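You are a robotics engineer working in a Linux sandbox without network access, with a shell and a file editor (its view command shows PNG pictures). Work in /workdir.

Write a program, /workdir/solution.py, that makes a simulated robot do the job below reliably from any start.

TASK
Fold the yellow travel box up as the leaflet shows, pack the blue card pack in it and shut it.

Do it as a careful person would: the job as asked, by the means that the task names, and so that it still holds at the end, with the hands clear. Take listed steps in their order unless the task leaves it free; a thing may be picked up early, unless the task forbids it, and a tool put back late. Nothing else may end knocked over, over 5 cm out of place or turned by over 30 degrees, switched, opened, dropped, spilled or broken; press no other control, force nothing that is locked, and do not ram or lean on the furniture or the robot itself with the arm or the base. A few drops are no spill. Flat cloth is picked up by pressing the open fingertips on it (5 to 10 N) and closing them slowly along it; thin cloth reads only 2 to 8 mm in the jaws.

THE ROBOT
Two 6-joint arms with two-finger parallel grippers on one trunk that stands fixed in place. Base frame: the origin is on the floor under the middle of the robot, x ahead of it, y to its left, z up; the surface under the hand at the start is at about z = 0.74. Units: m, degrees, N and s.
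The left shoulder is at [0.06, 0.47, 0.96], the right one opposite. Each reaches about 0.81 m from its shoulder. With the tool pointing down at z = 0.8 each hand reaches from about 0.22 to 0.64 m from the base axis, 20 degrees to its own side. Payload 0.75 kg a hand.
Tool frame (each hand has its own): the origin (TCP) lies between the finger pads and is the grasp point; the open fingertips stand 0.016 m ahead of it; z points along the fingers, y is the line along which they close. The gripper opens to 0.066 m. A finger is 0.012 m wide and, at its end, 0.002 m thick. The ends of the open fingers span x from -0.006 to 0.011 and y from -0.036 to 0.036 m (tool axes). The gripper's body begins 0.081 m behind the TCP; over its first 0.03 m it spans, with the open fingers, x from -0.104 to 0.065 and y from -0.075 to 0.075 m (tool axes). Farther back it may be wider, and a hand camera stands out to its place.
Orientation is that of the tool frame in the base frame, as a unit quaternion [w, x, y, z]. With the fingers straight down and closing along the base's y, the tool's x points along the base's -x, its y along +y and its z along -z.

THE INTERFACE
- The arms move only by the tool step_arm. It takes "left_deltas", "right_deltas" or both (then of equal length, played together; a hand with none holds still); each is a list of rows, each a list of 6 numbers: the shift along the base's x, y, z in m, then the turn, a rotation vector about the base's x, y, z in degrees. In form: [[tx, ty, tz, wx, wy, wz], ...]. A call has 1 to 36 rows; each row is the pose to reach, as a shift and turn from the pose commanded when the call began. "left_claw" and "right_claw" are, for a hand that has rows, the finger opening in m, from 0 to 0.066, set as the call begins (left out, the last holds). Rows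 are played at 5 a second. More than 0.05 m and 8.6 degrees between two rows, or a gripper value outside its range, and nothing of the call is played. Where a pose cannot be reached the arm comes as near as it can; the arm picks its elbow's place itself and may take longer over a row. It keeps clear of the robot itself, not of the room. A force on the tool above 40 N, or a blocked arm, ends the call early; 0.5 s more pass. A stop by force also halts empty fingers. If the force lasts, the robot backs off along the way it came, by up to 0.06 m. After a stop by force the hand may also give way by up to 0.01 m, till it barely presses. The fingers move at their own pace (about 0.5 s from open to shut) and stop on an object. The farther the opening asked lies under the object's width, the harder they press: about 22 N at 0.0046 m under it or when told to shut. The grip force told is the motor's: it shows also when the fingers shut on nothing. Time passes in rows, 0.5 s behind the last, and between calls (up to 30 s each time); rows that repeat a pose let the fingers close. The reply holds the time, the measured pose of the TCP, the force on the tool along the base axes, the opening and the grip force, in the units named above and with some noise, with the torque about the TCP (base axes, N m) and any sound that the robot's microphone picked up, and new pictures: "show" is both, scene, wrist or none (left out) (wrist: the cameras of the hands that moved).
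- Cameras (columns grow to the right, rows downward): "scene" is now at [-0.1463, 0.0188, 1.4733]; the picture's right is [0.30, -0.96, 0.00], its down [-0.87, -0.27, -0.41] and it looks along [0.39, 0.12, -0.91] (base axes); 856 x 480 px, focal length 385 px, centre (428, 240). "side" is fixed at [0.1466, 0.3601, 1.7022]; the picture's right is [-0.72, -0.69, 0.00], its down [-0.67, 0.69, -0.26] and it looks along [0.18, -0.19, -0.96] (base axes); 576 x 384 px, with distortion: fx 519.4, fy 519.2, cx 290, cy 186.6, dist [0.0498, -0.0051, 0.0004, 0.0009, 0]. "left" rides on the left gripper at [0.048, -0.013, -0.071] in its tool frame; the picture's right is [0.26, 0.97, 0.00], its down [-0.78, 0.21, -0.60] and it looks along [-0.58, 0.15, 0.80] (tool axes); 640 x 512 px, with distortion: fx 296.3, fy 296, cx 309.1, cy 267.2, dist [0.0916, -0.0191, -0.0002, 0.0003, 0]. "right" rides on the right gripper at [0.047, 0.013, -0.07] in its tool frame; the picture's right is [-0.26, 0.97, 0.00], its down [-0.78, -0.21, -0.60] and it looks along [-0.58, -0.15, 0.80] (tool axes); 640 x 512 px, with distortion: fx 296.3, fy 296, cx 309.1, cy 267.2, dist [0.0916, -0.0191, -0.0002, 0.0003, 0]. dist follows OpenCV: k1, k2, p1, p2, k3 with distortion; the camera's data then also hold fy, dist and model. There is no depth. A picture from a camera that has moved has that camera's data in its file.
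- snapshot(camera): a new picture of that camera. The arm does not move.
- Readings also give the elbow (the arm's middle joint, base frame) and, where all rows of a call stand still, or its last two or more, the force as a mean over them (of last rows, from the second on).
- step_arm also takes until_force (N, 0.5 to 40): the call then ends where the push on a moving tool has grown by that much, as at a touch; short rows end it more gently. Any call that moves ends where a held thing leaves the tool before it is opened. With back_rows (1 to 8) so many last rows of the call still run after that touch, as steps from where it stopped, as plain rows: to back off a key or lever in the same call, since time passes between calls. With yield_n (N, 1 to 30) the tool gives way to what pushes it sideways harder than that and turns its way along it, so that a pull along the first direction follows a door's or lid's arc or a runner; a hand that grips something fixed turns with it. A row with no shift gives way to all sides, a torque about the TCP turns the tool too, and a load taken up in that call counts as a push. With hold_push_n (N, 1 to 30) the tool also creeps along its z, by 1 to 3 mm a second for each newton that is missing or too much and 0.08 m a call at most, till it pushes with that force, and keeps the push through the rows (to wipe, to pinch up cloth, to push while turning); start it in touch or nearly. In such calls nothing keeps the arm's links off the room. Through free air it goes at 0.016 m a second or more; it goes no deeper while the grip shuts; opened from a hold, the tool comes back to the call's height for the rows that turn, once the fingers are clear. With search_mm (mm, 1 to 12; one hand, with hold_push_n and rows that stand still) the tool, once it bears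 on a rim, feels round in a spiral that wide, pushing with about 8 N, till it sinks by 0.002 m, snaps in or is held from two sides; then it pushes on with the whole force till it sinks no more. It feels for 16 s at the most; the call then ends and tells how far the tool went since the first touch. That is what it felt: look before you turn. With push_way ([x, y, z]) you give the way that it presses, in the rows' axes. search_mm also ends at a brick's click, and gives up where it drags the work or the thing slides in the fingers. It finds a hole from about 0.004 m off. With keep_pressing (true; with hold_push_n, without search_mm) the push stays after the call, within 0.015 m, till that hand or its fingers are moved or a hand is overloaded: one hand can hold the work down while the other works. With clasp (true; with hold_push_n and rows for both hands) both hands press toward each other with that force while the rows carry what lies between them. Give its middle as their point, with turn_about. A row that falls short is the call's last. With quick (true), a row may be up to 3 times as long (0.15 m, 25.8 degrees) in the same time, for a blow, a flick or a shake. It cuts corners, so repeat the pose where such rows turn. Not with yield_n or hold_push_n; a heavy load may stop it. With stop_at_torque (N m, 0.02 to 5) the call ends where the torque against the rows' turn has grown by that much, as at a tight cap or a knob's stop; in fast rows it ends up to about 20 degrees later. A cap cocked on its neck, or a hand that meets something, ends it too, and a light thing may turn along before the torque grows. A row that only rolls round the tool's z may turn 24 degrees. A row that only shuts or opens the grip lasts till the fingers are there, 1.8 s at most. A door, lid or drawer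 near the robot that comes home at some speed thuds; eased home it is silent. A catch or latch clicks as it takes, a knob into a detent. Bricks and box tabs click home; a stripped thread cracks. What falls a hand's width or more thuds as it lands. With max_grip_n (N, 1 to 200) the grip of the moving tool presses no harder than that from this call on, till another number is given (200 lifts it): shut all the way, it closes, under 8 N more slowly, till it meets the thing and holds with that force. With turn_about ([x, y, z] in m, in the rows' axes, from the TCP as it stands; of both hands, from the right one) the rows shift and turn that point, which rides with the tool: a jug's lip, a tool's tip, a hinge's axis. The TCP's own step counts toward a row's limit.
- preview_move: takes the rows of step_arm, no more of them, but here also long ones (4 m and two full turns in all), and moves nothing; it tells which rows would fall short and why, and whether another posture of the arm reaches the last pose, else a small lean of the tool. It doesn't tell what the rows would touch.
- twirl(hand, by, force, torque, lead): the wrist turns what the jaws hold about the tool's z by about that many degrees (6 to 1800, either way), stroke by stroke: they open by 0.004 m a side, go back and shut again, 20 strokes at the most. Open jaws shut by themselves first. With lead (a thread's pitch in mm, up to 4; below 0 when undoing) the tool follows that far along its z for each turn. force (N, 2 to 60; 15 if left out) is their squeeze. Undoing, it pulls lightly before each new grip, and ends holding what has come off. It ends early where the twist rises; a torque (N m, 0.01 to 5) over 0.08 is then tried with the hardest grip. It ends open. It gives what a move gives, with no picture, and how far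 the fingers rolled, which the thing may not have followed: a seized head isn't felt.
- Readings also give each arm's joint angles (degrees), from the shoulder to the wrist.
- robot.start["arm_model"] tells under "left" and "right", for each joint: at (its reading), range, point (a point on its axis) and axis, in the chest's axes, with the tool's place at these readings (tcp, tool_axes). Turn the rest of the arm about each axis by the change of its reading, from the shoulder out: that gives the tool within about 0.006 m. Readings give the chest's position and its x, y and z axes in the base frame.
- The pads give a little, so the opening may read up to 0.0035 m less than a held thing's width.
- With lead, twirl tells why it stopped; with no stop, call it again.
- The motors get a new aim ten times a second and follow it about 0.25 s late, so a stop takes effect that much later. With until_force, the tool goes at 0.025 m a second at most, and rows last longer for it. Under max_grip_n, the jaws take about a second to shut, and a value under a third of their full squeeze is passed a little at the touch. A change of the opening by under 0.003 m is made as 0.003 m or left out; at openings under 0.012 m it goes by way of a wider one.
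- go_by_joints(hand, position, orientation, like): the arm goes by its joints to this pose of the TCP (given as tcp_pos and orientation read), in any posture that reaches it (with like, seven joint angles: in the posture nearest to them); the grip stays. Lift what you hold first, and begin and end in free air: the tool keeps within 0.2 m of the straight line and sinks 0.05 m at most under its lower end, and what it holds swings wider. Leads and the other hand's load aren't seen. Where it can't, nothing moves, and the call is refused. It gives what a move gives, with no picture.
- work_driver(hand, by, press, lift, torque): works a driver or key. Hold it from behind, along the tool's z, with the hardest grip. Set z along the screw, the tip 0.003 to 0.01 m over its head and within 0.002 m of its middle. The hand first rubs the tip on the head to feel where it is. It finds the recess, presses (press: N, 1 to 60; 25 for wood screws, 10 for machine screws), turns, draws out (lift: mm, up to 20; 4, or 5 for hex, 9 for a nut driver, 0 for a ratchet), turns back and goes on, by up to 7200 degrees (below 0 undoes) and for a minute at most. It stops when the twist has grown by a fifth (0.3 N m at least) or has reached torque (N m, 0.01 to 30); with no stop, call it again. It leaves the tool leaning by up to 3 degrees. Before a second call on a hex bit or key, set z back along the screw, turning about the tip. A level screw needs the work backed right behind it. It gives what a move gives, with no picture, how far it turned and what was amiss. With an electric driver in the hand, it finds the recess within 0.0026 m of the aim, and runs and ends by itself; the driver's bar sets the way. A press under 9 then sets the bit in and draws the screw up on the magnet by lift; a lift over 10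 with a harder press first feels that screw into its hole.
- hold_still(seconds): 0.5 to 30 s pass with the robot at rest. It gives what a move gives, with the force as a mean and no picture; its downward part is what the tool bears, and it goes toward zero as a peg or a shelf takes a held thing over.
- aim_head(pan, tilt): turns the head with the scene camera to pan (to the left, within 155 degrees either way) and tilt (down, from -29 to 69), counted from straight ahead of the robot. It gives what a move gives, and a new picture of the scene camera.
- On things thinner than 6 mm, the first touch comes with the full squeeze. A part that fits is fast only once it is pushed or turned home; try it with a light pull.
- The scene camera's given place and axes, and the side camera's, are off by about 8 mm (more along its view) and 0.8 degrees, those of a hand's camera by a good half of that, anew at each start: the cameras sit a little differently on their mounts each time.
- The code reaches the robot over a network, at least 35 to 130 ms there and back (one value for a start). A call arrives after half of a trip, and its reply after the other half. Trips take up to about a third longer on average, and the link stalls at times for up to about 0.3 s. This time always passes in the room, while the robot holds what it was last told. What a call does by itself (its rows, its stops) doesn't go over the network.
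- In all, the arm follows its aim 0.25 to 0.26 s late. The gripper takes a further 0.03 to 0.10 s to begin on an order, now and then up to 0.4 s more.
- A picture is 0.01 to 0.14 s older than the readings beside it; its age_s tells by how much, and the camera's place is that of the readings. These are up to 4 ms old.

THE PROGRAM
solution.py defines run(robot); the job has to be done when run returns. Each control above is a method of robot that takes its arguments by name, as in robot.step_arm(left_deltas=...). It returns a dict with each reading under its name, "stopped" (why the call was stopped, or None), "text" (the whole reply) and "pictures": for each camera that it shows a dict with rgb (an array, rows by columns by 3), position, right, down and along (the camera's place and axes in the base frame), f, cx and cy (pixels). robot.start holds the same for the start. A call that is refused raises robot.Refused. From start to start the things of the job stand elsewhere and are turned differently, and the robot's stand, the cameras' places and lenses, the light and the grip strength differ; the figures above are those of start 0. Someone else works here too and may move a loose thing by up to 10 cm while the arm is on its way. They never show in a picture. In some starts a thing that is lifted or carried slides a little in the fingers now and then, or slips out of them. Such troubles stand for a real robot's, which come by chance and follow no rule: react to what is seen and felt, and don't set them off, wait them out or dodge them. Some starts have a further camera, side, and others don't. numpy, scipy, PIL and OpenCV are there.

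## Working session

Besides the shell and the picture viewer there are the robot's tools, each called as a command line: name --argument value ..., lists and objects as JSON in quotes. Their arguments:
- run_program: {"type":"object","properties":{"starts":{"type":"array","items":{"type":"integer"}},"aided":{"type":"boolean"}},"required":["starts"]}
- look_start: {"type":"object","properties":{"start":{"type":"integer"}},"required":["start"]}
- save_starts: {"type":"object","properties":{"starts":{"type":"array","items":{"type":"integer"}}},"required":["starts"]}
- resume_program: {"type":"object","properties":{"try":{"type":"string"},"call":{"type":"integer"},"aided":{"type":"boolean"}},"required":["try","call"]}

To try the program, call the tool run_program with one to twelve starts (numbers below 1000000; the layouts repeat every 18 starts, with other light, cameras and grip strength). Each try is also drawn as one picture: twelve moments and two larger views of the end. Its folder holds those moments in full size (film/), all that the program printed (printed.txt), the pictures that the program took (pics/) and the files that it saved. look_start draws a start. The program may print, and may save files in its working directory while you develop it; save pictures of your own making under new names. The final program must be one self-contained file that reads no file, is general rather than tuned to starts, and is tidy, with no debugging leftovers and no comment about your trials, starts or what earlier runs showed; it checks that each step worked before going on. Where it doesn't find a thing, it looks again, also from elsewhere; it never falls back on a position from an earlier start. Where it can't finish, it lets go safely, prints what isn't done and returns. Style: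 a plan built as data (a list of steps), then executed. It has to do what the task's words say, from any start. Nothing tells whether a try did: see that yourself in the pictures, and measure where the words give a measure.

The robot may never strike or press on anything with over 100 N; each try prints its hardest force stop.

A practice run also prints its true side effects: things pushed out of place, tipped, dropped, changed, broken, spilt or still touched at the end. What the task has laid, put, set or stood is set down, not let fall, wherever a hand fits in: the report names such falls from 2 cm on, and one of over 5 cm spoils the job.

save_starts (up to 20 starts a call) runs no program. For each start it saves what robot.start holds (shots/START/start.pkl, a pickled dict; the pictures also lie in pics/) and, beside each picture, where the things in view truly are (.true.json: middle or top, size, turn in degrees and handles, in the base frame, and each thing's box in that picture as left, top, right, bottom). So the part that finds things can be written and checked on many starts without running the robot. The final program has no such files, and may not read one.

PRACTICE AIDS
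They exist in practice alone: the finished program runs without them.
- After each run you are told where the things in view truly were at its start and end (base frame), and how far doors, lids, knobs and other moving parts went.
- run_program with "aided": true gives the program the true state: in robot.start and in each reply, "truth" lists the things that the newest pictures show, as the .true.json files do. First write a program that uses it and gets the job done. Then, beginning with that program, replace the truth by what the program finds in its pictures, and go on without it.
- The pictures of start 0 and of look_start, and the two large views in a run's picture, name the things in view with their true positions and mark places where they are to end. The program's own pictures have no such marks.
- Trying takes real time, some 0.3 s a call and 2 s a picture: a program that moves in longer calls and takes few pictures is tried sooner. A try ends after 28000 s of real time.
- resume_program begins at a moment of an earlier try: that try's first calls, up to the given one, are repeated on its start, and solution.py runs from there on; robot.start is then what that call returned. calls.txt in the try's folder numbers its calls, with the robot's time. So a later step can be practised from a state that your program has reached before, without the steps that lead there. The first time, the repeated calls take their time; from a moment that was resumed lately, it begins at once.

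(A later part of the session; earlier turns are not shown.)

```bash
cd /workdir && cat src/10_geometry.py src/20_box.py src/38_room.py
```

```text
"""Folds the yellow travel box as the leaflet shows, packs the blue card pack and shuts the lid."""
from dataclasses import dataclass
from functools import lru_cache
from itertools import product

import cv2
import numpy as np
from scipy.ndimage import map_coordinates
from scipy.optimize import minimize
from scipy.spatial import ConvexHull, cKDTree
from scipy.spatial.transform import Rotation

MM = 0.001
DEG = np.pi / 180
HANDS = ("left", "right")
SIDE = {"left": 1, "right": -1}
TABLE_Z = 0.74
X, Y, Z = np.eye(3)


class Failed(Exception):
    """A step could not be done."""


# ---------------------------------------------------------------- geometry

def turn(vector):
    """Rotation matrix of a rotation vector (radians)."""
    x, y, z = vector
    angle = np.sqrt(x * x + y * y + z * z)
    if angle < 1e-12:
        return np.eye(3)
    k = np.array([[0, -z, y], [z, 0, -x], [-y, x, 0]]) / angle
    return np.eye(3) + np.sin(angle) * k + (1 - np.cos(angle)) * k @ k


def rotvec(matrix):
    return Rotation.from_matrix(matrix).as_rotvec()


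def unit(vector):
    vector = np.asarray(vector, float)
    return vector / np.linalg.norm(vector, axis=-1, keepdims=True)


def bearing(degrees):
    return np.array([np.cos(degrees * DEG), np.sin(degrees * DEG), 0])


class Pose:
    """A rigid transform; `a @ b` chains two of them and `a(points)` maps points."""

    def __init__(self, p=(0, 0, 0), R=np.eye(3)):
        self.p, self.R = np.array(p, float), np.array(R, float)

    def __matmul__(self, other):
        return Pose(self.R @ other.p + self.p, self.R @ other.R)

    def __call__(self, points):
        return np.asarray(points) @ self.R.T + self.p

    def inverse(self):
        return Pose(-self.R.T @ self.p, self.R.T)

    def toward(self, other, share):
        return Pose(self.p + share * (other.p - self.p), turn(share * rotvec(other.R @ self.R.T)) @ self.R)

    def gap(self, other):
        return np.linalg.norm(other.p - self.p), np.linalg.norm(rotvec(other.R @ self.R.T))


def about(point, vector):
    """The turn by a rotation vector about a point."""
    R = turn(vector)
    return Pose(point - R @ point, R)


class Kinematics:
    """One arm's six joints, from the model that the robot gives."""
    JOINTS = [0, 1, 3, 4, 5, 6]

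    def __init__(self, start, hand):
        model = start["arm_model"][hand]
        chest = Pose(start["chest position"], np.array(start["chest axes"]).T)
        self.zero = np.array(model["at"])[self.JOINTS] * DEG
        self.range = np.array(model["range"])[self.JOINTS] * DEG
        self.points = chest(np.array(model["point"])[self.JOINTS])
        self.axes = unit(np.array(model["axis"])[self.JOINTS] @ chest.R.T)
        self.tool = chest @ Pose(model["tcp"], turn(rotvec(np.array(model["tool_axes"]).T)))

    def forward(self, q):
        """The tool's pose, and each joint's axis and a point on it."""
        link, axes, points = Pose(), [], []
        for axis, point, angle in zip(self.axes, self.points, q - self.zero):
            axes.append(link.R @ axis)
            points.append(link(point))
            link = link @ about(point, axis * angle)
        return link @ self.tool, np.array(axes), np.array(points)

    def pose(self, q):
        return self.forward(q)[0]

    def solve(self, goal, q):
        """The joint angles nearest to q that give the pose, and how far they miss it."""
        q = np.array(q, float)
        for _ in range(40):
            pose, axes, points = self.forward(q)
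            miss = np.r_[goal.p - pose.p, 0.2 * rotvec(goal.R @ pose.R.T)]
            if np.abs(miss).max() < 1e-5:
                break
            J = np.vstack([np.cross(axes, pose.p - points).T, 0.2 * axes.T])
            step = np.linalg.solve(J.T @ J + 1e-5 * np.eye(6), J.T @ miss)
            q = np.clip(q + step * min(1, 0.3 / np.abs(step).max()), *self.range.T)
        return q, np.linalg.norm(miss)

    def posture(self, goal):
        """The joint angles for a pose with the elbow up and the wrist bent down, and how far they miss it."""
        q = np.array([0, 20, 80, 0, 80, 0]) * DEG
        ahead, wanted = (point - self.points[0] for point in (self.pose(q).p, goal(-WRIST * Z)))
        q[0] = np.arctan2(np.cross(ahead, wanted) @ self.axes[0], ahead[:2] @ wanted[:2])
        tool, axes, _ = self.forward(q)
        upright = Pose(goal(-WRIST * Z) + WRIST * tool.R[:, 2], tool.R)
        q = self.solve(upright, q)[0]
        tool, axes, _ = self.forward(q)
        forearm, along = axes[3] * np.sign(axes[3] @ wanted), goal.R[:, 2]
        pitch_axis = np.cross(forearm, along) * np.sign(np.cross(forearm, tool.R[:, 2]) @ axes[4])
        q[3] += np.arctan2(np.cross(axes[4], pitch_axis) @ axes[3], axes[4] @ pitch_axis)
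        q[4] = np.arccos(np.clip(forearm @ along, -1, 1))
        tool, axes, _ = self.forward(q)
        q[5] += np.arctan2(np.cross(tool.R[:, 0], goal.R[:, 0]) @ axes[5], tool.R[:, 0] @ goal.R[:, 0])
        return self.solve(goal, q)

    def ease(self, q):
        """How far the joints are from their limits, from a straight wrist and from a stretched elbow."""
        return min((self.range[:, 1] - q).min(), (q - self.range[:, 0]).min(), q[4] - 10 * DEG, q[2] - 20 * DEG)

    def gravity(self, q):
        """Roughly the torque of the arm's weight on each joint (N m)."""
        pose, axes, points = self.forward(q)
        masses = [(1, 0.8, (points[1] + points[2]) / 2), (2, 0.35, 0.7 * points[2] + 0.3 * points[4]),
                  (3, 0.4, 0.25 * points[2] + 0.75 * points[4]), (4, 0.1, points[4]),
                  (5, 0.65, pose([-0.015, 0, -0.1]))]
        torque = np.zeros(6)
        for link, mass, place in masses:
            arms = np.cross(place - points[:link + 1], -9.81 * mass * Z)
            torque[:link + 1] += (axes[:link + 1] * arms).sum(1)
        return torque


# The gripper, in its tool frame.
TIP_Z = 16 * MM
TIP_X = 3.7 * MM
WRIST = 206 * MM
WIDE_OPEN = 0.066


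def finger_corner(back, side, face, sign, width):
    """A corner of a finger's section `back` from its tip: side -1/+1 along x, face 0 inner, 1 outer."""
    x = -1.5 * MM - 0.34 * back if side < 0 else 8.9 * MM + 0.19 * back
    return np.array([x, sign * (width / 2 + (0.46 if face else 0.09) * back), TIP_Z - back])


def block(xs, ys, zs):
    return np.array([[x, y, z] for x in xs for y in ys for z in zs]) * MM


def gripper_parts(width):
    """Corners of the convex parts of a hand."""
    parts = []
    for sign in (1, -1):
        inner = sign * (width / 2 / MM + np.array([5, 26]))
        parts.append(np.array([finger_corner(back, side, face, sign, width)
                               for back in (0, 48 * MM) for side in (-1, 1) for face in (0, 1)]))
        parts.append(np.vstack([parts[-1][4:], block((-22, 33), inner, (-42, -52)), block((-20, 20), inner, (-70,))]))
    return parts + [block((-28, 25), (-75, 75), (-100, -70)), block((-35, 35), (-38, 38), (-200, -100)),
                    block((-104, -28), (-24, 24), (-132, -86)), block((25, 66), (-26, 26), (-90, -64))]


# ---------------------------------------------------------------- the box
# Its frame: origin in the middle of the floor, u toward the lid, v to the left, w up. Outlines are in mm.

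CARD = 1.6 * MM


@dataclass
class Panel:
    parent: str
    pivot: np.ndarray
    axis: np.ndarray
    outline: np.ndarray


def make_panels():
    def mirrored(half):
        return half + [(u, -v) for u, v in half[::-1]]

    def panel(parent, pivot, axis, outline):
        return Panel(parent, np.array([*pivot, 0]) * MM, axis, np.array(outline, float) * MM)

    ear = [(57.5, 88.4), (57.5, 135.5), (61, 139), (86.5, 139), (100, 114), (101.5, 88.4)]
    panels = {
        "floor": panel(None, (0, 0), Z, mirrored([(-56, 90.6), (56, 90.6)])),
        "front": panel("floor", (-56, 0), Y, mirrored(
            [(-92, 1.5), (-93.5, 5.5), (-97.5, 9.5), (-103, 11), (-103, 88.4), (-56, 88.4)])),
        "back": panel("floor", (56, 0), -Y, mirrored([(56, 88.4), (103, 88.4), (103, 82.8)])),
        "lid": panel("back", (103, 0), -Y, mirrored([(103, 82.8), (212.7, 82.8), (212.7, 77)])),
        "tuck": panel("lid", (212.7, 0), -Y, mirrored([(212.7, 77), (235, 77), (245, 74), (252, 67), (254.7, 57)])),
    }
    for hand, sign in SIDE.items():
        for name, parent, hinge, outline in [
            ("front ear", "front", 88.4, [(-u, v) for u, v in ear]),
            ("back ear", "back", 88.4, ear),
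            ("outer", "floor", 90.6, [(-55.3, 90.6), (-55.3, 137.8), (55.3, 137.8), (55.3, 90.6)]),
            ("top", hand + " outer", 137.8, [(-54.5, 137.8), (-54.5, 142.6), (54.5, 142.6), (54.5, 137.8)]),
            ("inner", hand + " top", 142.6, [(-54.3, 142.6), (-51.5, 188), (51.5, 188), (54.3, 142.6)]),
            ("wing", "lid", 82.8, [(104.5, 82.8), (107, 92), (115.5, 102), (130, 112.5), (155, 120.5),
                                   (196.5, 120.5), (209.5, 82.8)]),
        ]:
            panels[f"{hand} {name}"] = panel(parent, (0, sign * hinge), sign * X, [(u, sign * v) for u, v in outline])
    return panels


PANELS = make_panels()
NAMES = list(PANELS)
CREASES = NAMES[1:]
SLOTS = [np.array([(a * 18, b * 83), (a * 42, b * 83), (a * 42, b * 87), (a * 18, b * 87)]) * MM
         for a in (1, -1) for b in (1, -1)]


def carried_by(name):
    """The creases that move a panel."""
    return [] if name == "floor" else [name] + carried_by(PANELS[name].parent)


def fold(frame, angles):
    """Each panel's pose, for the box's frame and its creases' angles."""
    poses = {"floor": frame}
    for name in CREASES:
        panel = PANELS[name]
        poses[name] = poses[panel.parent] @ about(panel.pivot, panel.axis * angles.get(name, 0))
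    return poses


class Blank:
    """The flat blank as a map of panels, and points along the panels' rims."""
    CELL = 0.25 * MM
    CORNER = np.array([-110, -200]) * MM

    def __init__(self):
        self.map = np.full((1600, 1500), -1, np.int32)
        loops = [(k, PANELS[name].outline) for k, name in enumerate(NAMES)] + [(-1, slot) for slot in SLOTS]
        for label, loop in loops:
            cv2.fillPoly(self.map, [np.int32(np.round((loop - self.CORNER) / self.CELL))], label)
        rims = []
        for label, loop in loops:
            for a, b in zip(loop, np.roll(loop, -1, 0)):
                count = int(np.linalg.norm(b - a) / (3 * MM))
                normal = unit([b[1] - a[1], a[0] - b[0]])
                for share in (np.arange(count) + 0.5) / max(count, 1):
                    point = a + share * (b - a)
                    out = normal if self.label(point - 0.6 * MM * normal) == max(label, 0) else -normal
                    beyond = self.label(point + 0.6 * MM * out)
                    if beyond < max(label, 0):
                        rims.append((max(label, 0), beyond, *point, 0, *out, 0))
        rims = np.array(rims)
        self.panel, self.hinged = rims[:, 0].astype(int), rims[:, 1] >= 0
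        self.point, self.normal = rims[:, 2:5], rims[:, 5:]

    def label(self, points):
        cells = np.nan_to_num((np.asarray(points)[..., :2] - self.CORNER) / self.CELL + 0.5)
        cells = np.clip(cells, 0, [1499, 1599]).astype(int)
        return self.map[cells[..., 1], cells[..., 0]]

    def cast(self, poses, origin, rays):
        """The first panel that each ray meets (-1 for none), and how far off."""
        label, reach = np.full(rays.shape[:-1], -1), np.full(rays.shape[:-1], np.inf)
        for k, name in enumerate(NAMES):
            start, way = poses[name].inverse()(origin), rays @ poses[name].R
            length = -start[2] / np.where(np.abs(way[..., 2]) < 1e-9, 1e-9, way[..., 2])
            hit = (length > 0) & (length < reach) & (self.label(start + length[..., None] * way) == k)
            label[hit], reach[hit] = k, length[hit]
        return label, reach


BLANK = Blank()


# ---------------------------------------------------------------- keeping clear
# Bodies are clouds of points on their surfaces.

SPACING = 9 * MM
AMPLE = 25 * MM


def surface(corners, spacing=SPACING):
    """Points all over a convex body."""
    points = []
    for a, b, c in corners[ConvexHull(corners).simplices]:
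        count = int(np.linalg.norm([b - a, c - a, c - b], axis=1).max() / (0.7 * spacing)) + 1
        i, j = np.triu_indices(count + 1)
        points.append(a + (np.outer(j - i, b - a) + np.outer(i, c - a)) / count)
    points = np.vstack(points)
    return np.vstack([corners, points[np.unique(np.round(points / spacing), axis=0, return_index=True)[1]]])


@lru_cache
def gripper_cloud(width, tips=True):
    cloud = np.vstack([surface(part) for part in gripper_parts(width)])
    return cloud if tips else cloud[cloud[:, 2] < -25 * MM]


def arm_cloud(kinematics, q, width, tips=True):
    """The hand and the forearm."""
    tool, axes, points = kinematics.forward(q)
    along = unit(points[4] - points[3])
    ring = np.array([turn(k * 30 * DEG * along) @ axes[4] for k in range(12)]) * 36 * MM
    forearm = points[4] + np.arange(-0.25, 0.04, 0.014)[:, None, None] * along + ring
    return np.vstack([tool(gripper_cloud(round(width, 2), tips)), forearm.reshape(-1, 3)])


PANEL_CLOUDS = {name: surface(np.vstack([np.c_[panel.outline, np.full(len(panel.outline), height)]
                                         for height in (-CARD / 2, CARD / 2)]), 5 * MM) for name, panel in PANELS.items()}
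ROBOT_PLATE = surface(block((130, 172), (-450, 450), (812, 836)))


def box_cloud(frame, angles, but=()):
    """Those parts of the box that stand off the table."""
    cloud = np.vstack([pose(PANEL_CLOUDS[name]) for name, pose in fold(frame, angles).items() if name not in but])
    return cloud[cloud[:, 2] > frame.p[2] + 8 * MM]


class Room:
    """Things to keep clear of, the table included."""

    def __init__(self, *clouds):
        self.tree = cKDTree(np.vstack(clouds))

    def clearance(self, cloud):
        return min(self.tree.query(cloud, distance_upper_bound=AMPLE)[0].min(), AMPLE,
                   cloud[:, 2].min() - TABLE_Z + 5 * MM)
```

```bash
cd /workdir && cat src/40_motion.py src/45_bench.py
```

```text
# ---------------------------------------------------------------- moving

POINT_DOWN = np.diag([-1.0, 1, -1])


class Arm:
    """Keeps one arm's commanded joints, and leads them by their friction and sag."""
    FRICTION = np.array([0.3, 0.18, 0.25, 0.17, 0.15, 0.3]) * DEG
    FRICTION_PER_NM = np.array([0, 0.08, 0.06, 0, 0, 0]) * DEG
    SAG_PER_NM = np.array([0, 0.176, 0.155, 0.75, 0.5, 0]) * DEG
    GIVE_PER_NM = np.array([0.72, 0.22, 0.26, 1.1, 1.1, 0]) * DEG

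    def __init__(self, start, hand):
        self.hand, self.kinematics = hand, Kinematics(start, hand)
        self.read(start)
        self.anchor()

    def read(self, reply):
        w, *xyz = reply[self.hand + "_orientation"]
        pose = Pose(reply[self.hand + "_tcp_pos"], Rotation.from_quat([*xyz, w]).as_matrix())
        rough = np.array(reply[self.hand + "_joint angles"])[Kinematics.JOINTS] * DEG
        self.joints = self.kinematics.solve(pose, rough)[0]
        self.width = reply[self.hand + "_grip_width"]
        self.force = np.array(reply[self.hand + "_contact_force"])

    def anchor(self):
        """Takes the measured pose as the commanded one."""
        self.aim, self.command = self.joints, self.kinematics.pose(self.joints)
        self.lead, self.strain, self.push = np.zeros(6), np.zeros(6), np.zeros(3)

    def commands(self, path):
        """The poses to command so that the joints pass through the given angles, pushing with the given forces."""
        poses = []
        for q, push in path:
            tool, axes, points = self.kinematics.forward(q)
            torque, weight = np.cross(axes, tool(TIP_Z * Z) - points) @ push, self.kinematics.gravity(q)
            strain = self.GIVE_PER_NM * torque
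            self.lead = np.clip(self.lead + (q + strain - self.aim - self.strain) / (0.15 * DEG), -1, 1)
            self.aim, self.strain, self.push = q, strain, push
            friction = self.FRICTION + self.FRICTION_PER_NM * np.abs(weight - torque)
            poses.append(self.kinematics.pose(q + strain - self.SAG_PER_NM * weight + friction * self.lead))
        return poses


def row_marks(spans):
    """For legs that take so many seconds: each row's leg, and how far along it the row lies."""
    times = np.r_[0, np.cumsum(np.maximum(spans, 1e-3))]
    marks = np.interp(np.linspace(0, times[-1], int(np.ceil(5 * times[-1])) + 1)[1:], times, range(len(times)))
    legs = np.minimum(marks.astype(int), len(spans) - 1)
    return list(zip(legs, marks - legs))


class Rig:
    """The robot, moved in true places of the base frame."""

    def __init__(self, robot):
        self.robot = robot
        self.arms = {hand: Arm(robot.start, hand) for hand in HANDS}
        self.belief = Belief({hand: arm.kinematics for hand, arm in self.arms.items()})

    def take(self, reply):
        for arm in self.arms.values():
            arm.read(reply)
        self.reply = reply

    def tool(self, hand):
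        """Where the hand is."""
        return self.belief.tool(hand, self.arms[hand].joints)

    def aim(self, hand):
        """Where the hand was last sent."""
        return self.belief.tool(hand, self.arms[hand].aim)

    def view(self, camera, reply=None):
        reply = reply or self.robot.snapshot(camera=camera)
        return View(camera, reply["pictures"][camera], {hand: arm.joints for hand, arm in self.arms.items()},
                    {hand: arm.width for hand, arm in self.arms.items()})

    def jump(self, hand, pose):
        """Goes by the joints to a pose as read, after which the commanded pose is known exactly."""
        arm = self.arms[hand]
        *xyz, w = Rotation.from_matrix(pose.R).as_quat()
        self.take(self.robot.go_by_joints(hand=hand, position=pose.p.tolist(), orientation=[float(v) for v in (w, *xyz)]))
        arm.anchor()
        arm.command = pose

    def joints(self, hand):
        """The true angles that the joints were last sent to."""
        return self.arms[hand].aim + self.belief.x[Belief.OFFSETS[hand]]

    def move(self, paths, speed=0.1, spin=30, **options):
        """Takes each hand, in step, through its list of poses, each with the force to push there if any."""
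        count = max(len(path) for path in paths.values())
        legs, pushes = {}, {}
        for hand, path in paths.items():
            stops = [(self.aim(hand), self.arms[hand].push), *path, *[path[-1]] * (count - len(path))]
            legs[hand] = [stop[0] if isinstance(stop, tuple) else stop for stop in stops]
            pushes[hand] = np.array([stop[1] if isinstance(stop, tuple) else np.zeros(3) for stop in stops], float)
        spans = [[max(*(legs[hand][k].gap(legs[hand][k + 1]) / np.array([speed, spin * DEG])),
                      np.linalg.norm(pushes[hand][k + 1] - pushes[hand][k]) / 12) for k in range(count)]
                 for hand in paths]
        rows = {hand: [] for hand in paths}
        for hand, leg in legs.items():
            q = self.joints(hand)
            for k, share in row_marks(np.max(spans, 0)):
                q, miss = self.arms[hand].kinematics.solve(leg[k].toward(leg[k + 1], share), q)
                if miss > 4 * MM:
                    raise Failed(f"the {hand} hand cannot reach {leg[k + 1].p.round(3)}")
                rows[hand].append((q, pushes[hand][k] + share * (pushes[hand][k + 1] - pushes[hand][k])))
        self.follow(rows, **options)

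    def swing(self, hand, route, **options):
        """Takes a free hand through closely spaced joint angles."""
        poses = [self.arms[hand].kinematics.pose(q) for q in route]
        spans = [max(*(a.gap(b) / np.array([0.18, 36 * DEG])), np.abs(step).max() / (45 * DEG))
                 for a, b, step in zip(poses, poses[1:], np.diff(route, axis=0))]
        rows = [(route[k] + share * (route[k + 1] - route[k]), np.zeros(3)) for k, share in row_marks(spans)]
        self.follow({hand: rows}, **options)

    def follow(self, rows, grip=None, pause=0, **options):
        commands = {}
        for hand, path in rows.items():
            path = [(q - self.belief.x[Belief.OFFSETS[hand]], push) for q, push in path + path[-1:] * pause]
            commands[hand] = [self.arms[hand].command] + self.arms[hand].commands(path)
        steps = np.array([[a.gap(b) for a, b in zip(poses, poses[1:])] for poses in commands.values()])
        parts = (steps / [0.048, 8.3 * DEG]).max(axis=(0, 2)).astype(int) + 1
        commands = {hand: [a.toward(b, (k + 1) / count) for a, b, count in zip(poses, poses[1:], parts) for k in range(count)]
                    for hand, poses in commands.items()}
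        options |= {hand + "_claw": float(width) for hand, width in (grip or {}).items()}
        total = parts.sum()
        for first in range(0, total, 36):
            call = {name: value for name, value in options.items() if name != "show" or first + 36 >= total}
            for hand, poses in commands.items():
                arm, part = self.arms[hand], poses[first:first + 36]
                call[hand + "_deltas"] = [[*(pose.p - arm.command.p).tolist(),
                                           *(rotvec(pose.R @ arm.command.R.T) / DEG).tolist()] for pose in part]
                arm.command = part[-1]
            self.take(self.robot.step_arm(**call))
            if self.reply["stopped"]:
                for arm in self.arms.values():
                    arm.anchor()
                raise Failed("a move was stopped: " + str(self.reply["stopped"]))


def hand_at(point, R, finger=0, width=0):
    """The tool's pose that puts a fingertip (finger +1 or -1; 0: between both) at a point."""
    return Pose(np.asarray(point) - R @ [TIP_X, finger * width / 2, TIP_Z], R)


def pointing(along, closing):
    """The tool's axes for fingers that point one way and close along another."""
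    along = unit(along)
    across = unit(np.cross(closing, along))
    return np.array([across, np.cross(along, across), along]).T


def attitude(heading, lean=0, toward=0):
    """Fingers down, turned by `heading`; then the wrist leans by `lean` toward the bearing `toward` (degrees)."""
    return turn(lean * DEG * np.array([-np.sin(toward * DEG), np.cos(toward * DEG), 0])) @ turn(heading * DEG * Z) @ POINT_DOWN


def raised(pose, height):
    return Pose(pose.p + height * Z, pose.R)


def drawn_back(pose, length):
    return Pose(pose.p - length * pose.R[:, 2], pose.R)


def other(hand):
    return HANDS[1 - HANDS.index(hand)]


# ---------------------------------------------------------------- working at the table

def parking(hand):
    return Pose([0.3, 0.36 * SIDE[hand], 0.96], attitude(-30 * SIDE[hand]))


def pressing_attitudes(hand):
    """Ways to stand a hand on its fingertips, each with a cost."""
    side = SIDE[hand]
    leans = [(0, 0)] + list(product((15, 30, 45), (90, 55, 125, 160)))
    return [(lean * 0.08 * MM + abs(heading + 45) * 0.01 * MM, attitude(heading * side, lean, toward * side))
            for (lean, toward), heading in product(leans, range(-180, 180, 45))]


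class Bench(Rig):
    """The robot with what it knows of the things on the table."""

    def __init__(self, robot):
        super().__init__(robot)
        self.pack, self.leaflet, self.holder, self.held = None, np.zeros((0, 3)), None, None

    def body(self, hand):
        return arm_cloud(self.arms[hand].kinematics, self.joints(hand), self.arms[hand].width)

    def surroundings(self):
        heights = np.arange(0, 0.25, SPACING)[:, None, None]
        leaflet = (self.leaflet + heights * [0.15, 0, 1]).reshape(-1, 3)
        return np.vstack([ROBOT_PLATE, leaflet] + ([self.pack(surface(PACK))] if self.pack else []))

    def box(self, changes=None, but=()):
        """The box's cloud, with some creases at other angles (degrees) than now."""
        angles = self.belief.angles() | {name: angle * DEG for name, angle in (changes or {}).items()}
        return box_cloud(self.belief.frame(), angles, but)

    def track(self, hand, poses):
        """The joint angles along a list of poses, and the least ease on the way."""
        kinematics = self.arms[hand].kinematics
        q, miss = kinematics.posture(poses[0])
        route = [q]
        for pose in poses[1:]:
            q, more = kinematics.solve(pose, q)
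            route, miss = route + [q], max(miss, more)
        return route, min(map(kinematics.ease, route)) if miss < 0.5 * MM else -1

    def choose(self, hand, ways, width, room, least=6 * MM, tips=False):
        """Of ways (cost, poses, result), the result of the one that is best in reach and in the clear."""
        best, choice = -np.inf, None
        for cost, poses, result in sorted(ways, key=lambda way: way[0]):
            if AMPLE - cost <= best:
                break
            clear = min(room.clearance(pose(gripper_cloud(round(width, 2), tips))) for pose in poses)
            if clear < least or clear - cost <= best:
                continue
            route, ease = self.track(hand, poses)
            if ease < 0:
                continue
            clear = min(room.clearance(arm_cloud(self.arms[hand].kinematics, q, width, tips)) for q in route)
            score = clear - cost - 0.6 * MM * max(0, 15 - ease / DEG)
            if clear >= least and score > best:
                best, choice, self.chosen = score, result, (clear, cost, ease / DEG)
        if choice is None:
            raise Failed(f"the {hand} hand has no room to work")
        return choice

    def travel(self, hand, pose, width=None, **options):
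        """Takes a free hand to a pose by a clear way."""
        arm = self.arms[hand]
        widest = arm.width if width is None else max(width, arm.width)
        room = Room(self.surroundings(), self.box(), self.body(other(hand)))
        start, (goal, miss) = self.joints(hand), arm.kinematics.posture(pose)
        if miss > 2 * MM:
            raise Failed(f"the {hand} hand cannot reach {pose.p.round(3)}")

        def clearance(q):
            return room.clearance(arm_cloud(arm.kinematics, q, widest))

        def exits(q):
            here = arm.kinematics.pose(q)
            ways = [[], [drawn_back(here, 0.05)], [raised(here, 0.06)], [raised(here, 0.13)]]
            ways += [[first, Pose(first.p + [-0.02, 0.1 * SIDE[hand], 0.03], first.R)] for first in ways[1] + ways[2]]
            ways += [way + [parking(hand)] for way in ways[:4]]
            tracks = [[q] + [arm.kinematics.posture(stop)[0] for stop in way] for way in ways]
            return [track for track in tracks if np.abs(np.diff(track[:2], axis=0)).sum() < 3 or len(track) == 2]

        def length(stops):
            return (np.abs(np.diff(stops, axis=0)) * [3, 3, 3, 1, 1, 1]).max(1).sum() + 0.05 * len(stops)

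        @lru_cache
        def leg(a, b):
            steps = np.linspace(a, b, 2 + int(length([a, b]) / (6 * DEG)))
            return steps, min(map(clearance, steps))

        enough = min(18 * MM, clearance(start) - 2 * MM, clearance(goal) - 2 * MM)
        best = (-np.inf, None)
        for stops in sorted((a + b[::-1] for a, b in product(exits(start), exits(goal))), key=length):
            legs = [leg(tuple(a), tuple(b)) for a, b in zip(stops, stops[1:])]
            clear = min(clear for _, clear in legs)
            if clear > best[0]:
                best = (clear, np.vstack([steps for steps, _ in legs]))
            if clear >= enough:
                break
        if best[0] < min(enough, 7 * MM):
            raise Failed(f"the {hand} hand has no clear way")
        self.swing(hand, best[1], grip=None if width is None else {hand: width}, **options)

    def sweep(self, hand, poses, width):
        """The clouds of an arm that goes through these poses."""
        return [arm_cloud(self.arms[hand].kinematics, q, width) for q in self.track(hand, poses)[0]]

    def on_box(self, pose, force=(0, 0, 0)):
        """A stop given in the box's frame."""
        frame = self.belief.frame()
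        return frame @ pose, frame.R @ force

    def picture(self, camera):
        fresh = camera in self.reply.get("pictures", {})
        return self.view(camera, self.reply if fresh else None)

    def look(self, camera, slid=2 * MM):
        """Fits the box to a picture, allowing for ever larger slides. Returns the share of its edges found."""
        view, belief = self.picture(camera), self.belief
        before, best = (belief.x, belief.P), (-1,)
        for spread in (slid, slid + 4 * MM, slid + 12 * MM):
            belief.x, belief.P = before[0].copy(), before[1].copy()
            belief.doubt(spread, spread / 0.12)
            agree = belief.fit(view, belief.box_edges)
            if agree.sum() > 1.15 * best[0] + 5 or best[0] < 0:
                best = (agree.sum(), agree.sum() / max(len(agree), 1), belief.x, belief.P)
            if best[1] > 0.8:
                break
        belief.x, belief.P = best[2:]
        self.seen = best[:2]
        return best[1]

    def let_go(self):
        """Lifts the hand that holds the box down."""
        hand, self.holder = self.holder, None
        if hand:
            here = self.aim(hand)
            self.move({hand: [raised(here, 2 * MM), drawn_back(raised(here, 12 * MM), 15 * MM)]}, speed=0.06)

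    def park(self, hand):
        if self.holder == hand:
            self.let_go()
        if self.aim(hand).gap(parking(hand))[0] > 0.03:
            self.travel(hand, parking(hand))

    def hold(self, hand, spots, push, *clouds, force=18):
        """Presses the box down on one of some spots (mm), in line with a push (point, way) and clear of some clouds."""
        def lever(spot):
            return abs(np.cross(spot.p - np.array([*push[0], 0]) * MM, bearing(push[1]))[2])

        frame, ways = self.belief.frame(), []
        for (u, v), (cost, R) in product(spots, pressing_attitudes(hand)):
            spot = hand_at(np.array([u, v, 1]) * MM, R)
            stays = self.holder == hand and np.allclose(spot.p, self.held.p) and np.allclose(R, self.held.R)
            ways.append((cost + 0.1 * lever(spot) - 5 * MM * stays, [frame @ spot], (spot, stays)))
        spot, stays = self.choose(hand, ways, 0, Room(self.surroundings(), self.box(), *clouds))
        if stays:
            return
        self.let_go()
        if Room(self.body(other(hand))).clearance((frame @ spot)(gripper_cloud(0))) < AMPLE:
            self.park(other(hand))
        self.travel(hand, frame @ drawn_back(spot, 30 * MM), 0, show="wrist")
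        self.look(hand)
        self.move({hand: [self.on_box(drawn_back(spot, 5 * MM)), self.on_box(spot, -force * Z)]}, speed=0.04)
        self.holder, self.held = hand, spot
```

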